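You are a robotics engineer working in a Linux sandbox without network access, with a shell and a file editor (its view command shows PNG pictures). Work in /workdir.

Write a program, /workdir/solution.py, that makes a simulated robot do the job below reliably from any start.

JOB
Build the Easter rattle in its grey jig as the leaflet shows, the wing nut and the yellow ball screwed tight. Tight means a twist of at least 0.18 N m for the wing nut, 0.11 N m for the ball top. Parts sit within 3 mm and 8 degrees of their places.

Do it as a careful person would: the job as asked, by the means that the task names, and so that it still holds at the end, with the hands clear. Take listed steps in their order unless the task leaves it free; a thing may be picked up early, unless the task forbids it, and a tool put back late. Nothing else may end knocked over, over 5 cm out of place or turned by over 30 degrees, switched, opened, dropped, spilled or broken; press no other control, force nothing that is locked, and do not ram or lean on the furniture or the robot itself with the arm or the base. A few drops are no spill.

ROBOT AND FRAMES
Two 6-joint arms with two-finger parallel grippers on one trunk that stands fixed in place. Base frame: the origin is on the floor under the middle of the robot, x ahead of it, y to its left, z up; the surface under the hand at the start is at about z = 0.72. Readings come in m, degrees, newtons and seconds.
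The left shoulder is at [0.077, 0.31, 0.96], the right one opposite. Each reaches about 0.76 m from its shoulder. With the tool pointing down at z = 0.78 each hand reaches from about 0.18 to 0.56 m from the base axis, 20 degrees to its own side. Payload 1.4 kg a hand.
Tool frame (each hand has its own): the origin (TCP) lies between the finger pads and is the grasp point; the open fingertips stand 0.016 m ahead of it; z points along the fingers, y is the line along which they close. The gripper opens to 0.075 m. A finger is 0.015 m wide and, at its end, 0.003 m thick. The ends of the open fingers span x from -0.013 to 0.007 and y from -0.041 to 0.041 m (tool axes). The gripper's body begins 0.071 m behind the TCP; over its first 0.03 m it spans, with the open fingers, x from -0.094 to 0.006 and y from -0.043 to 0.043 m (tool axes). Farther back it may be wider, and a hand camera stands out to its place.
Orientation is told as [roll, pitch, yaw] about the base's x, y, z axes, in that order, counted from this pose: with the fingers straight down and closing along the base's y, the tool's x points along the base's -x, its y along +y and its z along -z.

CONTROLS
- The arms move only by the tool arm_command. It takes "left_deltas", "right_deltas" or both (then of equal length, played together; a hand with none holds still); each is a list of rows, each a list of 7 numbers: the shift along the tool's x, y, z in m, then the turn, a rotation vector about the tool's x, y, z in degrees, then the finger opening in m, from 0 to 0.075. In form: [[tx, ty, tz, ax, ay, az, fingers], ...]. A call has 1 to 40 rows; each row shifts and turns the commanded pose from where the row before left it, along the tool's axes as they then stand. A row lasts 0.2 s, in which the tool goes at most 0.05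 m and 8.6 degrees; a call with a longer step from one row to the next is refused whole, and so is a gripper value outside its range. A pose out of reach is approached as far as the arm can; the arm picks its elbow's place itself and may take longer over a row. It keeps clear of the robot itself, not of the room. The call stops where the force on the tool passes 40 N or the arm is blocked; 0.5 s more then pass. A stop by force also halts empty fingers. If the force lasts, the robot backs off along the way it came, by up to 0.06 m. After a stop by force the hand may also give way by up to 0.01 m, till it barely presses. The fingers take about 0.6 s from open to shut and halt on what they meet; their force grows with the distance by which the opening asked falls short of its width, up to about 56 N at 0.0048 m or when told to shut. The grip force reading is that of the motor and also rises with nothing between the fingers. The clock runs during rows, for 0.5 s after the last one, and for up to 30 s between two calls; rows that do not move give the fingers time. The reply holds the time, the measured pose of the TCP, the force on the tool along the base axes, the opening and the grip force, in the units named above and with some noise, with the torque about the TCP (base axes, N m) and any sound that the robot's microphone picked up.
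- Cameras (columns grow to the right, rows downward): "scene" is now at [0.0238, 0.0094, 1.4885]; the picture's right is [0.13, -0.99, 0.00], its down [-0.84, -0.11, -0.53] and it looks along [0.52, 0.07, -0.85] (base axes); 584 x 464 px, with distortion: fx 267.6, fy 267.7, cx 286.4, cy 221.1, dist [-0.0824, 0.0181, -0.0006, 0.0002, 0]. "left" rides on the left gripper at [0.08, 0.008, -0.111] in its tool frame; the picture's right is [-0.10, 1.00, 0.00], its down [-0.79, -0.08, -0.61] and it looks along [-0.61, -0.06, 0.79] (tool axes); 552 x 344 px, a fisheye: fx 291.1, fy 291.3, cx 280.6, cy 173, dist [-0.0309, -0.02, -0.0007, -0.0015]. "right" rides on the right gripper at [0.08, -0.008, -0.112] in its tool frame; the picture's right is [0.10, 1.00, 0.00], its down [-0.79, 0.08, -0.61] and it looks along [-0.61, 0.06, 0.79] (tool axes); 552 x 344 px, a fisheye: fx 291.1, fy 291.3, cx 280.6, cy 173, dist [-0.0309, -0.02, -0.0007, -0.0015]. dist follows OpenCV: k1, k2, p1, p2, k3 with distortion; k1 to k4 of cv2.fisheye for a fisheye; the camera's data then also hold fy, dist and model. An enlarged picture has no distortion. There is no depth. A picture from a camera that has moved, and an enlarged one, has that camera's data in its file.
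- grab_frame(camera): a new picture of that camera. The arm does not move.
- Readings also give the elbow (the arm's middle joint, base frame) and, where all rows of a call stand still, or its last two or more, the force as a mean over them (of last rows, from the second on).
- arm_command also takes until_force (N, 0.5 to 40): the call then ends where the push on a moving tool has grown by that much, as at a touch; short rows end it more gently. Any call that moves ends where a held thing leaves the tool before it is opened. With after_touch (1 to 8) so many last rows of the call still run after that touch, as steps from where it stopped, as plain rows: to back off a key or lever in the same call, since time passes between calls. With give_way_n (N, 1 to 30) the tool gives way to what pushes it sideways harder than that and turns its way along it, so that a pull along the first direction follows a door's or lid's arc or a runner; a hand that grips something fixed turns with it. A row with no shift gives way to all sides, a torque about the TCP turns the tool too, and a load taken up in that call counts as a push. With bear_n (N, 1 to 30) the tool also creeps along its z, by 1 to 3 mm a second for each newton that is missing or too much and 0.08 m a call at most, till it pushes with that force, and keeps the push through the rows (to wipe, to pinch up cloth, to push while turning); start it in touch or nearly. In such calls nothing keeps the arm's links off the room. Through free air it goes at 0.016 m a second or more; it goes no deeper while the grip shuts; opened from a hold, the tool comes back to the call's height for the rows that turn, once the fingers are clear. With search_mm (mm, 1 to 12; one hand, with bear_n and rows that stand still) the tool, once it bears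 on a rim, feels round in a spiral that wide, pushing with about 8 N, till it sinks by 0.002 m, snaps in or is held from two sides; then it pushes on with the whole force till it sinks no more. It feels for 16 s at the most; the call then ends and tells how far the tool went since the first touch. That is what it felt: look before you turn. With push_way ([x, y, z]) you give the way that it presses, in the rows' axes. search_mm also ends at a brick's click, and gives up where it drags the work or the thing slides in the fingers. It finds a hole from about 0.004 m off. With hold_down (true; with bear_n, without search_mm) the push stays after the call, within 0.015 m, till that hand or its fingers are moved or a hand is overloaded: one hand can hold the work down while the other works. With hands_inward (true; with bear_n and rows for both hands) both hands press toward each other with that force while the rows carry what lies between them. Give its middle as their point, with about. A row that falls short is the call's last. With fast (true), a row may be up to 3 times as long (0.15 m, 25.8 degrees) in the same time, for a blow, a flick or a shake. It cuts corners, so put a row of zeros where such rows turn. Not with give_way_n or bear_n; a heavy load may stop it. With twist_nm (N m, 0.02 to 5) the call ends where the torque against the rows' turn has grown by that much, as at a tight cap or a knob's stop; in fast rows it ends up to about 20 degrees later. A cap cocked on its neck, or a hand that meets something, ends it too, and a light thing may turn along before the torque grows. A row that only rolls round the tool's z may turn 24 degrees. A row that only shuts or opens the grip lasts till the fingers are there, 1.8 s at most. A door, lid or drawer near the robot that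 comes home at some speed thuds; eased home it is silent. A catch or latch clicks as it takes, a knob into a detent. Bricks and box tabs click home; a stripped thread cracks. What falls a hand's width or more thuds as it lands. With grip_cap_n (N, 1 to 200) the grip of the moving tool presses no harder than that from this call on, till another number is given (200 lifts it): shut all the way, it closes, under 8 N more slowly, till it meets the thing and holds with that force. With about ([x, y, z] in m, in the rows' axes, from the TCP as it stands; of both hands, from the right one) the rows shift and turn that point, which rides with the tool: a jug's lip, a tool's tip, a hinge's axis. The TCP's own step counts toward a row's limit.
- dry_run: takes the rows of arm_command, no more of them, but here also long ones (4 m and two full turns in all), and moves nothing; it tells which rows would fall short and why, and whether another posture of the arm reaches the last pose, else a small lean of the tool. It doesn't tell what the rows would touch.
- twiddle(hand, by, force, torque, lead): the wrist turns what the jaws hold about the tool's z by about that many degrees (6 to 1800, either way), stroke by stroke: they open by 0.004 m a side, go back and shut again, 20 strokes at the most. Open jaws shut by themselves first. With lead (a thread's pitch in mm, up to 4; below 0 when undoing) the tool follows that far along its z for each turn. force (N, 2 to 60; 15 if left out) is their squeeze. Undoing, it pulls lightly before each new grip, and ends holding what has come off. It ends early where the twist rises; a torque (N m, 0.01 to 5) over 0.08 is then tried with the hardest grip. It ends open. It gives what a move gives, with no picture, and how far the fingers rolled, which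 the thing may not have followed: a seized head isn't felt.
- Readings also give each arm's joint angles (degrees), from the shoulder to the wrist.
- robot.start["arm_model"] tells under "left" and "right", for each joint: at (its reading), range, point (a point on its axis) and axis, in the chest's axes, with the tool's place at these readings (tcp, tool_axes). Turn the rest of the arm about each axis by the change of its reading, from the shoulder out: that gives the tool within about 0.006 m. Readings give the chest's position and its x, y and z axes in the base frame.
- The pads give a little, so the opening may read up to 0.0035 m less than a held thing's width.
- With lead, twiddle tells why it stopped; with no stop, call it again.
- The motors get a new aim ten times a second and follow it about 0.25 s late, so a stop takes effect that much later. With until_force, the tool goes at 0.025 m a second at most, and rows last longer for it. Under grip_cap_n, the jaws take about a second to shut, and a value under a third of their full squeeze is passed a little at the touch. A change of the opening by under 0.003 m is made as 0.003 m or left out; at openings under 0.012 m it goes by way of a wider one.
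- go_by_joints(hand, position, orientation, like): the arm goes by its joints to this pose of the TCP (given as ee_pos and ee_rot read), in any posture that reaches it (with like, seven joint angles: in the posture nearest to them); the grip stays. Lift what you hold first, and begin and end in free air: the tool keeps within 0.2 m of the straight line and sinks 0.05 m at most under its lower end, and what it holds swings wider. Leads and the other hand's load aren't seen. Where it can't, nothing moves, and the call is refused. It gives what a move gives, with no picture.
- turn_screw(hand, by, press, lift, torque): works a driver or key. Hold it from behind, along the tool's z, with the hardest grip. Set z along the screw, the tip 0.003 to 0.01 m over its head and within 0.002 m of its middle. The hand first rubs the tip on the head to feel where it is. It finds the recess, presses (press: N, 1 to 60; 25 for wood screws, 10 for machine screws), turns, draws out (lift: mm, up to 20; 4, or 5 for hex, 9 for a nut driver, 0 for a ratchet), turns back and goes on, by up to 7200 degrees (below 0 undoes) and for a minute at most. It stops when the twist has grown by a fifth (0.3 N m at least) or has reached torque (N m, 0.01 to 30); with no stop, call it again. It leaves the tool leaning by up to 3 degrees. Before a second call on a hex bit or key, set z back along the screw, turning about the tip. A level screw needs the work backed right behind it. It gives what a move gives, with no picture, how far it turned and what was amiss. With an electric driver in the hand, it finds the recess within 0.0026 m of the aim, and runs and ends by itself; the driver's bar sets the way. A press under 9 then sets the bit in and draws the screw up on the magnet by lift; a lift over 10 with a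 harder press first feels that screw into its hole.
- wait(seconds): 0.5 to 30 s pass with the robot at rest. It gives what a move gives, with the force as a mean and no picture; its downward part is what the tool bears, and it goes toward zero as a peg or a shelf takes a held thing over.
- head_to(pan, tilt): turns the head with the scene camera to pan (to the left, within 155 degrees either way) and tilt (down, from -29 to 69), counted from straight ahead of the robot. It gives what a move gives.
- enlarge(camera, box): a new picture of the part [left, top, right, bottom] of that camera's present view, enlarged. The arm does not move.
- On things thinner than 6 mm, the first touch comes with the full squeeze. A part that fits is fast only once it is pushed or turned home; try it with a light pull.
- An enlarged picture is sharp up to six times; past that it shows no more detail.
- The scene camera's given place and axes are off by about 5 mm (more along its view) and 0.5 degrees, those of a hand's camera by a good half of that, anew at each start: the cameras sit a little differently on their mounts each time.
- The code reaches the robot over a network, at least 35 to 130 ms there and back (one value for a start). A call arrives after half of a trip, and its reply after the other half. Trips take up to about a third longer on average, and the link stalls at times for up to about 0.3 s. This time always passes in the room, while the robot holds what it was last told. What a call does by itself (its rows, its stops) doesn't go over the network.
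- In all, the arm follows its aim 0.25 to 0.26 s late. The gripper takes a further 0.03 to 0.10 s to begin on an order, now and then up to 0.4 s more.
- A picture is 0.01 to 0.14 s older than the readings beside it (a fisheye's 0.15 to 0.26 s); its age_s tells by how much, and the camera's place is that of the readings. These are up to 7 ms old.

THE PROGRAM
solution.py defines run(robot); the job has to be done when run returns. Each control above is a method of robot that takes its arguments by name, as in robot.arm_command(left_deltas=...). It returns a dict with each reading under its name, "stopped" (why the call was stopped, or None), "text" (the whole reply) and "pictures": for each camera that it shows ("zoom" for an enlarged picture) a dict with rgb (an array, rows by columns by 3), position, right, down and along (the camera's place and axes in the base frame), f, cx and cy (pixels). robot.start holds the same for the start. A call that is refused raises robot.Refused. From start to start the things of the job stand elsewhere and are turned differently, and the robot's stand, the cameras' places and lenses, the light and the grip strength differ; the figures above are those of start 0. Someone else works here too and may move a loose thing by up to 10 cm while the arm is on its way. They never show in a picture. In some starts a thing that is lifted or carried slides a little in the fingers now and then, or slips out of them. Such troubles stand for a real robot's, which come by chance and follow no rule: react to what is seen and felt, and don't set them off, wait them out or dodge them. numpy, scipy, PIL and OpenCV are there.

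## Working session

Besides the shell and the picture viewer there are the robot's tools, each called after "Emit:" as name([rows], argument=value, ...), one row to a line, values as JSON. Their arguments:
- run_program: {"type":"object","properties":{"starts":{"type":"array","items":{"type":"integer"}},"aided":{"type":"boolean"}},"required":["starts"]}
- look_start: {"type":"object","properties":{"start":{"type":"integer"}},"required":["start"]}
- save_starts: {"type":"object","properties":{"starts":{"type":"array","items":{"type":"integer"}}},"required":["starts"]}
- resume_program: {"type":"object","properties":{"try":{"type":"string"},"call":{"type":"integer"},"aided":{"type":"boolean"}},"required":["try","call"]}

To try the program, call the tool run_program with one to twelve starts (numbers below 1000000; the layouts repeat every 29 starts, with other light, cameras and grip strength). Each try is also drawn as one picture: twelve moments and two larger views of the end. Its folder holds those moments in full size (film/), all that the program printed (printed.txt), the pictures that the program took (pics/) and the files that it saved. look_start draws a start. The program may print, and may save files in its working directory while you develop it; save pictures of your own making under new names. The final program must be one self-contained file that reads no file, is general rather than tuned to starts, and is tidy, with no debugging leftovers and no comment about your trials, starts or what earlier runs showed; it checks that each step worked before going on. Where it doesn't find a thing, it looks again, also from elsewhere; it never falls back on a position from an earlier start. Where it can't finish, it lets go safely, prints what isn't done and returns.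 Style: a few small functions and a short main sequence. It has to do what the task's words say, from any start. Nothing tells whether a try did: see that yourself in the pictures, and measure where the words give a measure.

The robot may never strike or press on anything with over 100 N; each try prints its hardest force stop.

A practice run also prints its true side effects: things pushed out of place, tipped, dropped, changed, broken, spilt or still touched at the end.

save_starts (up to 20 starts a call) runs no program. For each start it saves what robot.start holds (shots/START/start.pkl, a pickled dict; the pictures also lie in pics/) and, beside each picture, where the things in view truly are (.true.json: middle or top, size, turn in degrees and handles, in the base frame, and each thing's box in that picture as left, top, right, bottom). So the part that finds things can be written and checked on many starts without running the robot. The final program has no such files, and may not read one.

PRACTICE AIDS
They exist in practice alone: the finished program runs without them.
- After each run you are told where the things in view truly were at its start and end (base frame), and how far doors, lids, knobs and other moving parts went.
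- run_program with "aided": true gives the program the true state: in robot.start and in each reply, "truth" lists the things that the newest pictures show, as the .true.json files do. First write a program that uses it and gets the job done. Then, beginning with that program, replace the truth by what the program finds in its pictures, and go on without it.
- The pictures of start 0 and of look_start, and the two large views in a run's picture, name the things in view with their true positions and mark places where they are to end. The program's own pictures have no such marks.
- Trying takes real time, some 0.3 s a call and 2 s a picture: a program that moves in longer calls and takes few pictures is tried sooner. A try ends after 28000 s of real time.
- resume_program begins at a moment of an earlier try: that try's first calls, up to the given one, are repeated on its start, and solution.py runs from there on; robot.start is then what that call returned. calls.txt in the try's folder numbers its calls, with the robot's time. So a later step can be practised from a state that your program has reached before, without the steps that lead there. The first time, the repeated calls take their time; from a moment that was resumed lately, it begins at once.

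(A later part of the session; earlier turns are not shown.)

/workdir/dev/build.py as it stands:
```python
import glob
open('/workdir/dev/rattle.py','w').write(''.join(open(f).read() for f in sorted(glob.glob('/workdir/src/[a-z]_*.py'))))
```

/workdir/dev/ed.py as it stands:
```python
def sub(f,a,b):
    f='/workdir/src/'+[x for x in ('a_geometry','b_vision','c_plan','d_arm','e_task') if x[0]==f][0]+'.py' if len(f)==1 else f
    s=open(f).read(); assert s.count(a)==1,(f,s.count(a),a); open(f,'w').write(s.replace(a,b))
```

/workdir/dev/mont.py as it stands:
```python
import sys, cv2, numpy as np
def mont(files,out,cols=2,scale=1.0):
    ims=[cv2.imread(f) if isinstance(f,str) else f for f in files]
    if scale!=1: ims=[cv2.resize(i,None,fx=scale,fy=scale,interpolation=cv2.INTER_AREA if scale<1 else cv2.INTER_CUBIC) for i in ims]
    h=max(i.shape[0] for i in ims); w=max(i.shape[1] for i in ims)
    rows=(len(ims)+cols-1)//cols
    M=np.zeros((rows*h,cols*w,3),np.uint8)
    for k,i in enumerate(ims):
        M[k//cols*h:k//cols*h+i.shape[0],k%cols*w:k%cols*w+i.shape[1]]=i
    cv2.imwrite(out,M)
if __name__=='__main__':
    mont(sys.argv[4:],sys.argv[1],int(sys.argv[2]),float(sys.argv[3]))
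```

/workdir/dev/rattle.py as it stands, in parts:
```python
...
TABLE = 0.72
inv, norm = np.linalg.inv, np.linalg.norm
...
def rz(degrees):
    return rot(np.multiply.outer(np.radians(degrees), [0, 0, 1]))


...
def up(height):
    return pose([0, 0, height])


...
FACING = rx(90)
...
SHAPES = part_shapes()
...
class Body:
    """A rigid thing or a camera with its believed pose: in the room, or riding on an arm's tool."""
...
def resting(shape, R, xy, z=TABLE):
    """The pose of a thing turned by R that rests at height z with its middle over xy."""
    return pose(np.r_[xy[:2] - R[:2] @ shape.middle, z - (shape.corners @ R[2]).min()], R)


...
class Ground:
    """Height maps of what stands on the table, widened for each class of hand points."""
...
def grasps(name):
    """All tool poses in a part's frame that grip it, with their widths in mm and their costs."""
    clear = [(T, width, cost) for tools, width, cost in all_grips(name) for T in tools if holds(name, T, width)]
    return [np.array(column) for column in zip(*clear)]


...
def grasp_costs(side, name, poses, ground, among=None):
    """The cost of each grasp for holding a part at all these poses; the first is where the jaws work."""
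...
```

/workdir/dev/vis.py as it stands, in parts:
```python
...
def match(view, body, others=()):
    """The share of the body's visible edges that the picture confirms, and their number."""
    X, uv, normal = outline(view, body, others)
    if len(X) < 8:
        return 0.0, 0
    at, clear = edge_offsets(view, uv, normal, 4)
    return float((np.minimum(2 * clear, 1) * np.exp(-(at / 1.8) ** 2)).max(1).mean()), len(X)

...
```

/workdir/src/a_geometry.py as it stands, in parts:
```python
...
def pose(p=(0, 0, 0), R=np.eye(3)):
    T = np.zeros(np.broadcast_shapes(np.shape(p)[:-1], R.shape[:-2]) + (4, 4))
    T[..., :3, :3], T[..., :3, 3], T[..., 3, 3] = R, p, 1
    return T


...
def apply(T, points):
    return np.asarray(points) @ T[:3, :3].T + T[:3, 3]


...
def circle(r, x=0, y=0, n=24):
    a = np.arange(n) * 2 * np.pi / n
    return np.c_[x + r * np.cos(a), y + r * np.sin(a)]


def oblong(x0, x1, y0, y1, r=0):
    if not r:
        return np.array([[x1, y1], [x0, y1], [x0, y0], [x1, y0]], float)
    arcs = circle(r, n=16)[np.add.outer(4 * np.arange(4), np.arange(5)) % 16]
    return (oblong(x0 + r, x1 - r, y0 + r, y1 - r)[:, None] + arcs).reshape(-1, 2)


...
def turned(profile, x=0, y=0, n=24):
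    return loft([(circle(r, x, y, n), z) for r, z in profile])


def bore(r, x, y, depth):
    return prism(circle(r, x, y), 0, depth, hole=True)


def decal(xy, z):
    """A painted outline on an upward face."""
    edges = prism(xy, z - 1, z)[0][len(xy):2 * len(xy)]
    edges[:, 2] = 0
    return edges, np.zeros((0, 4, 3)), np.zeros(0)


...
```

View /tmp/a.png

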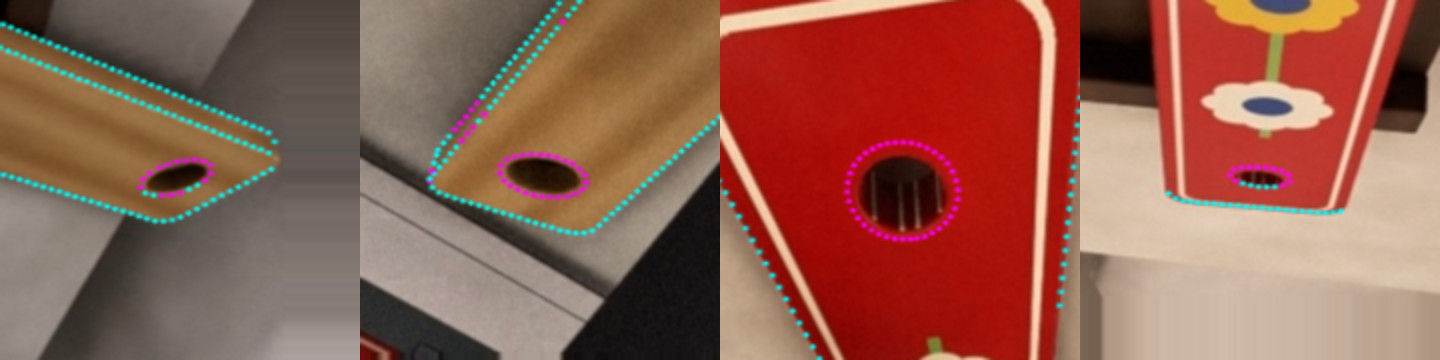

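```bash
cd /workdir/dev; export PYTHONPATH=.:$PYTHONPATH OMP_NUM_THREADS=1 OPENBLAS_NUM_THREADS=1
cat > /tmp/e1.py <<'EOF'
from ed import sub
sub('a','oblong(120, 180, -20, 20, 3)','oblong(118, 178, -20, 20, 3)')
sub('a','[[120, 2], [148.15, 2], [148.15, -2], [120, -2]]','[[118, 2], [146.15, 2], [146.15, -2], [118, -2]]')
sub('a','oblong(-20, 180, -20, 20, 6)','oblong(-22, 178, -20, 20, 6)')
sub('a','bore(8.15, 0, 0, 8), turned([(2.93, 8), (2.93, 52.8), (2, 54.1)], 166, 0, 16)','bore(7.9, 0, 0, 8), turned([(2.93, 8), (2.93, 52.8), (2, 54.1)], 164, 0, 16)')
sub('a','(1.85, 22.2)], 134, y, 16)','(1.85, 22.2)], 132, y, 16)')
sub('a','((134, 11.6), (134, -11.6), (166, 0))','((132, 11.6), (132, -11.6), (164, 0))')
sub('a','bore(5.2, 0, 0, 8), bore(3.85, 166, 0, 8), *[decal(circle(4.6, x), 8) for x in (43.6, 87.6, 131.9)]','bore(4.95, 0, 0, 8), bore(3.6, 164, 0, 8), *[decal(circle(4.55, x), 8) for x in (42, 86, 130)]')
sub('a','oblong(-17.9, 177.9,','oblong(-19.9, 175.9,')
sub('a','oblong(-16.7, 176.7,','oblong(-18.7, 174.7,')
sub('c','abs(x - 80) / 40 + max(z - 4, 0) / 5) for x in range(20, 160, 15)','abs(x - 78) / 40 + max(z - 4, 0) / 5) for x in range(18, 160, 15)')
sub('c','(166, 0, 36)','(164, 0, 36)')
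sub('c','abs(x - 150) / 20 + z / 20) for x in (138, 150, 162)','abs(x - 148) / 20 + z / 20) for x in (136, 148, 160)')
sub('c','((150, 0, z), 0,','((148, 0, z), 0,')
sub('e','(81.9, 0, 0)','(80.1, 0, 0)')
sub('e','(166, 0, 41.5)','(164, 0, 41.5)')
EOF
python /tmp/e1.py && python build.py && grep -n "166\|150\b" ../src/*.py | cut -c1-160
cat > t39.py <<'EOF'
"""overlays of near looks"""
import sys,glob,re
from mont import mont
import cv2
run=sys.argv[1]; ims=[]
for name in sys.argv[2:]:
    L=[int(m[1]) for l in open(f'/workdir/runs/{run}/log.txt') if (m:=re.match(rf'\[(\d+) \d+s\] thread {name} ',l))]
    for n in (L[2],L[-2]): ims+=[f'/workdir/runs/{run}/ov/{n-1:04d}.jpg',f'/workdir/runs/{run}/ov/{n:04d}.jpg']
mont([cv2.imread(f) for f in ims],'/tmp/a.png',4,.7)
EOF
python t39.py 033_start35 handle nut; grep "thread handle" ../runs/033_start35/log.txt | cut -c1-150
```

```text
../src/a_geometry.py:203:                  prism(square(23.4), 7.6, 45.65, hole=True), prism(pillar, 136.4, 166.4, R=SIDEWAYS)),
../src/a_geometry.py:255:WRIST = np.array([-0.044, 0, -0.1663, 1])  # in the tool's frame
../src/b_vision.py:333:    k = 2 if size < 150 else 4
[47 105s] thread handle 38.2 5.4 44.0 0 [ 1.  -4.  38.2 -0.9  0.5 -0.2] [0. 0. 0. 0. 0. 0.] true [0.515, 0.115, 0.829] -91.0 1
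[50 107s] thread handle 44.2 0.8 44.0 1 [-0.   0.7 44.2 -0.1  0.2 -0.3] [-0.6  2.4  0.   0.3 -0.   0. ] true [0.514, 0.121, 0.835] -91.0 1
[53 109s] thread handle 42.0 0.9 40.2 0 [ 0.1  0.8 42.  -0.1  0.2 -0.4] [-0.6  2.   0.   0.3 -0.   0. ] true [0.514, 0.121, 0.833] -91.0 1
[57 112s] thread handle 35.9 3.0 38.0 0 [-0.7  0.6 35.9  0.1 -2.2  0.2] [-0.7  1.5  0.   0.3 -0.   0. ] true [0.513, 0.121, 0.827] -91.0 1
[61 114s] thread handle 37.7 5.1 31.9 0 [ 0.2  3.9 37.7  0.6  0.9  0.4] [-0.1  0.7  0.   0.3  1.   0. ] true [0.512, 0.124, 0.829] -91.0 2
[64 122s] thread handle 32.0 3.1 30.9 1 [ 2.7 -0.9 32.   0.7  0.2 -0.3] [-0.2 -1.9  0.   0.2  0.7  0. ] true [0.516, 0.119, 0.823] -91.0 1
[67 124s] thread handle 32.1 2.4 28.0 0 [ 2.  -0.7 32.1  0.6  0.2 -0.4] [-1.7 -0.8  0.   0.1  0.7  0. ] true [0.516, 0.119, 0.823] -91.0 1
[70 126s] thread handle 32.0 2.4 26.0 0 [ 2.  -0.7 32.   0.6  0.2 -0.5] [-2.4 -0.1  0.  -0.1  0.7  0. ] true [0.516, 0.119, 0.823] -92.0 1
[73 134s] thread handle 28.4 2.0 25.0 1 [ 1.3 -0.2 28.4  0.2 -0.4 -0.5] [-2.9  0.3  0.  -0.1  0.7  0. ] true [0.515, 0.12, 0.819] -92.0 0
[76 136s] thread handle 28.2 2.1 23.0 0 [ 1.3 -0.1 28.2  0.2 -0.4 -0.5] [-2.8  0.3  0.  -0.1  0.7  0.1] true [0.515, 0.12, 0.819] -92.0 0
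[79 137s] thread handle 28.0 2.0 21.0 0 [ 1.4 -0.1 28.   0.2 -0.3 -0.6] [-2.8  0.3  0.  -0.1  0.7  0.2] true [0.515, 0.12, 0.819] -92.0 0
[82 145s] thread handle 22.2 1.5 20.0 1 [ 1.3 -0.2 22.2  0.2 -0.1 -0.2] [-2.8  0.2  0.  -0.1  0.7  0.2] true [0.515, 0.12, 0.813] -91.0 1
[85 147s] thread handle 22.2 1.4 18.0 0 [ 1.3 -0.2 22.2  0.2 -0.1 -0.2] [-2.7  0.3  0.  -0.1  0.7  0.2] true [0.515, 0.12, 0.813] -91.0 1
[88 149s] thread handle 20.2 1.5 16.0 0 [ 1.4  0.1 20.2  0.1  0.2 -0.2] [-2.6  0.3  0.  -0.1  0.7  0.2] true [0.515, 0.12, 0.811] -91.0 1
[91 150s] thread handle 18.9 1.6 14.0 0 [ 1.5  0.  18.9  0.1  0.2 -0.2] [-2.7  0.1  0.  -0.1  0.7  0.2] true [0.515, 0.12, 0.81] -91.0 1
[95 153s] thread handle 14.2 1.2 12.0 0 [ 0.9 -0.4 14.2  0.3  0.1 -0.2] [-2.8  0.1  0.  -0.1  0.7  0.2] true [0.515, 0.119, 0.805] -91.0 1
[98 155s] thread handle 14.1 1.3 10.0 0 [ 1.1 -0.2 14.1  0.3  0.3 -0.1] [-2.5  0.3  0.  -0.1  0.7  0.2] true [0.515, 0.12, 0.805] -91.0 1
[101 157s] thread handle 13.4 1.2 8.0 0 [ 1.  -0.  13.4  0.2  0.3 -0.1] [-2.4  0.3  0.  -0.1  0.7  0.2] true [0.515, 0.12, 0.804] -91.0 0
[104 158s] thread handle 11.6 1.5 6.0 0 [ 1.2 -0.  11.6  0.1  0.5 -0.1] [-2.3  0.3  0.  -0.1  0.7  0.2] true [0.515, 0.12, 0.802] -91.0 0
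[107 166s] thread handle 4.6 0.4 5.0 1 [ 0.2 -0.2  4.6  0.1  0.1 -0.2] [-2.3  0.2  0.  -0.1  0.7  0.2] true [0.515, 0.12, 0.795] -91.0 0
[110 168s] thread handle 4.0 0.6 0.6 0 [ 0.5  0.1  4.   0.1  0.2 -0.1] [-1.7  0.3  0.  -0.1  0.7  0.2] true [0.515, 0.12, 0.795] -91.0 0
[113 170s] thread handle 3.7 0.7 -1.4 0 [ 0.5  0.1  3.7  0.   0.3 -0.1] [-1.5  0.1  0.  -0.1  0.7  0.2] true [0.515, 0.12, 0.795] -91.0 0
[116 172s] thread handle 2.2 0.8 -3.4 0 [ 0.6  0.1  2.2  0.   0.3 -0.1] [-1.4  0.   0.  -0.1  0.7  0.2] true [0.515, 0.12, 0.793] -91.0 0
```

View /tmp/a.png

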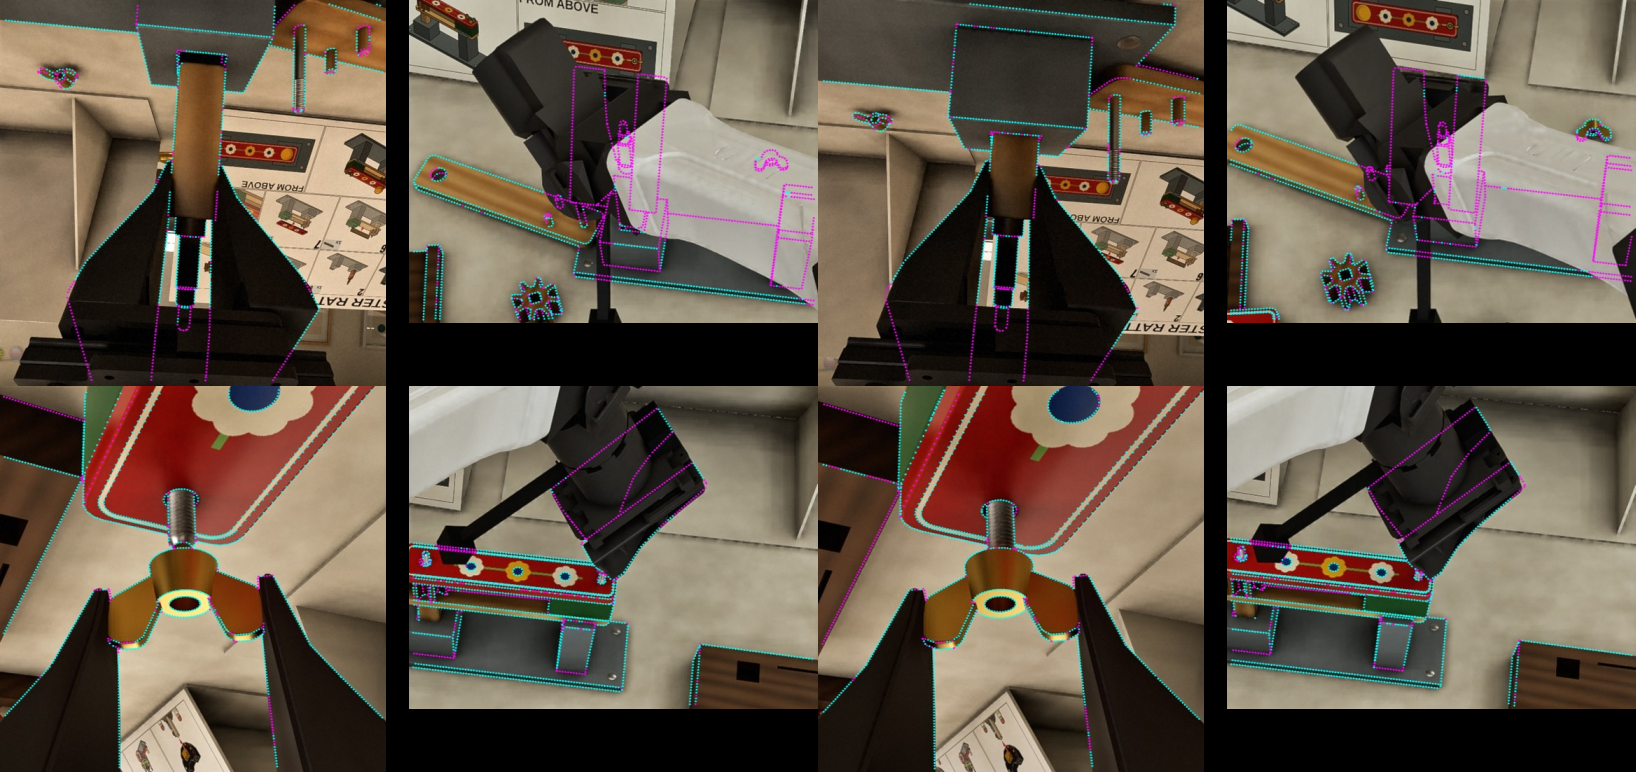

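```bash
cd /workdir/dev; export PYTHONPATH=.:$PYTHONPATH OMP_NUM_THREADS=1 OPENBLAS_NUM_THREADS=1
cat > t40.py <<'EOF'
"""map of the least fetch cost behind the empty jig"""
from t10 import *
from multiprocessing import Pool
def one(a):
    jx,jy,name=a; J=pose([jx,jy,TABLE],rz(-90)); g=Ground(J,[Body(SHAPES['jig'],J)]); G=np.random.default_rng(0); out=[f'{name} jig {jx} {jy}'.ljust(60)]
    for y in (120,105,90,75,62):
        row=''
        for x in range(-80,290,25):
            for _ in range(3):
                T=resting(SHAPES[name],rz(G.uniform(0,360))@(FACING if name=='nut' else np.eye(3)),apply(J,[x/1e3,y/1e3,0]))
                if apply(inv(J)@T,SHAPES[name].corners)[:,1].min()<.045: row+=' '; continue
                T=up(.002*(name=='nut'))@T
                c=min((grasps(name)[2]+grasp_costs(s,name,[T,up(.04)@T],g)).min() for s in (1,-1))
                row+='X' if c>99 else '+' if c>9.5 else str(round(c))
            row+='|'
        out.append(row)
    return out
if __name__=='__main__':
    R=Pool(2).map(one,[(jx,jy,n) for n in sys.argv[1:] or ('cog','block','nut','ball') for jx,jy in ((.565,.22),(.565,.12),(.515,.12))])
    for k in range(0,len(R),3):
        for rows in zip(*R[k:k+3]): print('  '.join(rows))
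EOF
time python t40.py
```

```text
cog jig 0.565 0.22                                            cog jig 0.565 0.12                                            cog jig 0.515 0.12                                          
111|111|111|221|222|222|222|323|827|767|+XX|+69|555|455|333|  111|121|222|332|454|475|338|+6+|+++|++X|479|333|223|222|222|  111|111|111|111|111|121|112|222|222|321|211|112|111|111|111|
111|111|111|111|111|111|111|212|9+9|++9|+++|69+|344|333|322|  111|111|112|222|222|433|333|7++|+++|+++|8++|333|222|211|111|  111|111|111|111|111|111|111|211|452|471|211|111|111|111|111|
111|111|111|111|111|111|111|515|888|9+9|+X+|4+9|333|222|222|  111|111|111|111|111|122|222|998|99+|+X+|+78|254|111|111|111|  111|111|111|111|111|111|111|112|327|777|731|111|111|111|111|
111|111|111|111|111|111|111|143|888|998|+XX|8+4|222|222|111|  111|111|111|111|111|111|112|363|8++|XXX|999|342|111|111|111|  111|111|111|111|111|111|111|112|637|888|486|211|111|111|111|
   |   |   |   |   |   |   |   |   |   |   |   |   |   |   |     |   |   |   |   |   |   |   |   |   |   |   |   |   |   |     |   |   |   |   |   |   |   |   |   |   |   |   |   |   |
block jig 0.565 0.22                                          block jig 0.565 0.12                                          block jig 0.515 0.12                                        
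532|242|342|242|324|432|822|+7X|X87|75+|+++|++8|9++|746|357|  542|272|744|282|44+|+45|985|XXX|X++|XX5|974|935|378|525|256|  331|132|231|231|213|422|422|843|337|742|352|814|176|524|256|
233|243|321|441|432|235|674|423|9+9|+++|X9X|+++|847|789|736|  234|344|422|442|543|256|98+|+68|X++|+++|76+|9++|224|645|324|  131|113|311|131|231|134|433|312|643|986|515|553|113|433|113|
111|211|311|313|313|111|234|882|989|9+9|+X+|9++|693|522|424|  111|211|311|413|524|322|559|+98|+9+|+X+|+98|888|472|311|313|  111|111|311|113|113|111|133|672|889|272|775|233|331|311|313|
 3 |   |   |   |   |   | 33|   |   |  X|++ |   | 54| 4 |  4|   2 |   |   |   |   |   | 84|   |   |  X|99 |   | 33| 3 |  3|   1 |   |   |   |   |   | 23|   |   |  9|79 |   | 31| 3 |  3|
   |   |   |   |   |   |   |   |   |   |   |   |   |   |   |     |   |   |   |   |   |   |   |   |   |   |   |   |   |   |     |   |   |   |   |   |   |   |   |   |   |   |   |   |   |
nut jig 0.565 0.22                                            nut jig 0.565 0.12                                            nut jig 0.515 0.12                                          
215|555|316|536|662|776|776|878|887|767|+XX|X++|9++|574|738|  216|675|367|637|788|+77|898|+9+|X++|XX+|888|862|738|262|623|  104|425|203|524|550|554|666|867|627|766|625|641|422|251|512|
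502|510|025|114|105|613|361|667|9+9|98X|+X+|+9+|883|848|763|  501|362|257|516|267|774|879|88+|XX+|+++|879|877|651|312|651|  100|000|021|104|002|401|160|156|878|238|155|230|440|000|040|
444|144|044|040|040|444|502|656|778|8+8|+++|898|377|266|152|  444|544|145|541|351|666|728|7+7|98+|+X+|858|677|165|154|040|  444|044|044|040|040|144|200|356|978|777|612|506|004|044|040|
400|404|100|444|141|445|000|405|698|87X|+X+|385|727|217|621|  400|443|151|555|656|666|231|567|8+9|X+X|777|175|506|005|410|  000|400|000|442|040|440|000|404|687|66+|676|055|204|004|000|
000|000|5  | 0 | 6 | 40|  2|203|   |7+X|++X|987|67 |1 5|441|  000|000|6  | 5 | 6 | 56|  6|213|   |XXX|+7X|856|35 |0 4|440|  000|000|2  | 0 | 5 | 40|  2|203|   |67+|968|655|20 |0 4|440|
ball jig 0.565 0.22                                           ball jig 0.565 0.12                                           ball jig 0.515 0.12                                         
111|111|111|111|112|212|221|222|222|222|9++|666|444|333|333|  111|111|111|222|222|333|443|+45|++9|658|334|222|222|222|111|  000|000|000|000|000|010|111|111|222|111|111|100|000|000|000|
000|000|000|000|000|111|111|151|798|988|+X+|444|333|333|222|  000|111|111|111|222|322|333|697|+++|++7|344|222|111|111|111|  000|000|000|000|000|000|000|111|345|111|100|000|000|000|000|
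000|000|000|000|000|000|000|000|776|898|+++|333|222|222|111|  000|000|000|000|111|111|122|287|889|+X+|443|111|111|000|000|  000|000|000|000|000|000|000|000|333|535|111|000|000|000|000|
000|000|000|000|000|000|000|000|666|887|9+X|333|222|111|111|  000|000|000|000|000|111|111|212|899|9XX|556|111|000|000|000|  000|000|000|000|000|000|000|000|354|667|333|000|000|000|000|
000|000|000|000|000|000|000|000|668|9++|X++|333|111|111|000|  000|000|000|000|000|000|000|111|998|+XX|67+|122|000|000|000|  000|000|000|000|000|000|000|000|664|777|564|111|000|000|000|
real	0m49.262s
user	1m20.606s
sys	0m0.421s
```

```bash
cd /workdir; cat solution.py; wc -l src/*.py; ls dev | head -100
```

```text
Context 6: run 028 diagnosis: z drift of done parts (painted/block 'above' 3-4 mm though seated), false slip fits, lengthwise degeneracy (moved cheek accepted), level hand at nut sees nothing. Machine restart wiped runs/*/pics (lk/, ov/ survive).
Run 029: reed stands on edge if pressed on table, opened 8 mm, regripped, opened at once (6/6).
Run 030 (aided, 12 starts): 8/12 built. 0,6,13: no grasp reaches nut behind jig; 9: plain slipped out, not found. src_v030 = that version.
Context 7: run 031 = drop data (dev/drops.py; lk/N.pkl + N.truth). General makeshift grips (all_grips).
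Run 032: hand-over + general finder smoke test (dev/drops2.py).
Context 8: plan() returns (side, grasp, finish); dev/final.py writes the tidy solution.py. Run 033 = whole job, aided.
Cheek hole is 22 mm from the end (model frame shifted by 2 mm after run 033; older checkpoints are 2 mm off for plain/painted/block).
import sys
sys.path.insert(0,'/workdir/dev')
from wrap import *
def run(robot): main(robot, most=4)
  292 src/a_geometry.py
  353 src/b_vision.py
  222 src/c_plan.py
  220 src/d_arm.py
  644 src/e_task.py
 1731 total
__pycache__
ba.py
ba2.pkl
ba2.py
build.py
ck.py
data.py
dbg.py
dd.py
det.py
drops.py
drops2.py
ed.py
ex.py
final.py
kin.py
lkv.py
lv.py
models.py
mont.py
ovw.py
rattle.py
showlog.py
showshots.py
t1.py
t10.py
t11.py
t12.py
t13.py
t14.py
t15.py
t16.py
t2.py
t20.py
t21.py
t22.py
t23.py
t24.py
t25.py
t26.py
t27.py
t3.py
t30.py
t31.py
t32.py
t33.py
t34.py
t35.py
t36.py
t37.py
t38.py
t39.py
t4.py
t40.py
t5.py
t6.py
t7.py
t8.py
t9.py
thr.py
tq.py
vis.py
wrap.py
```

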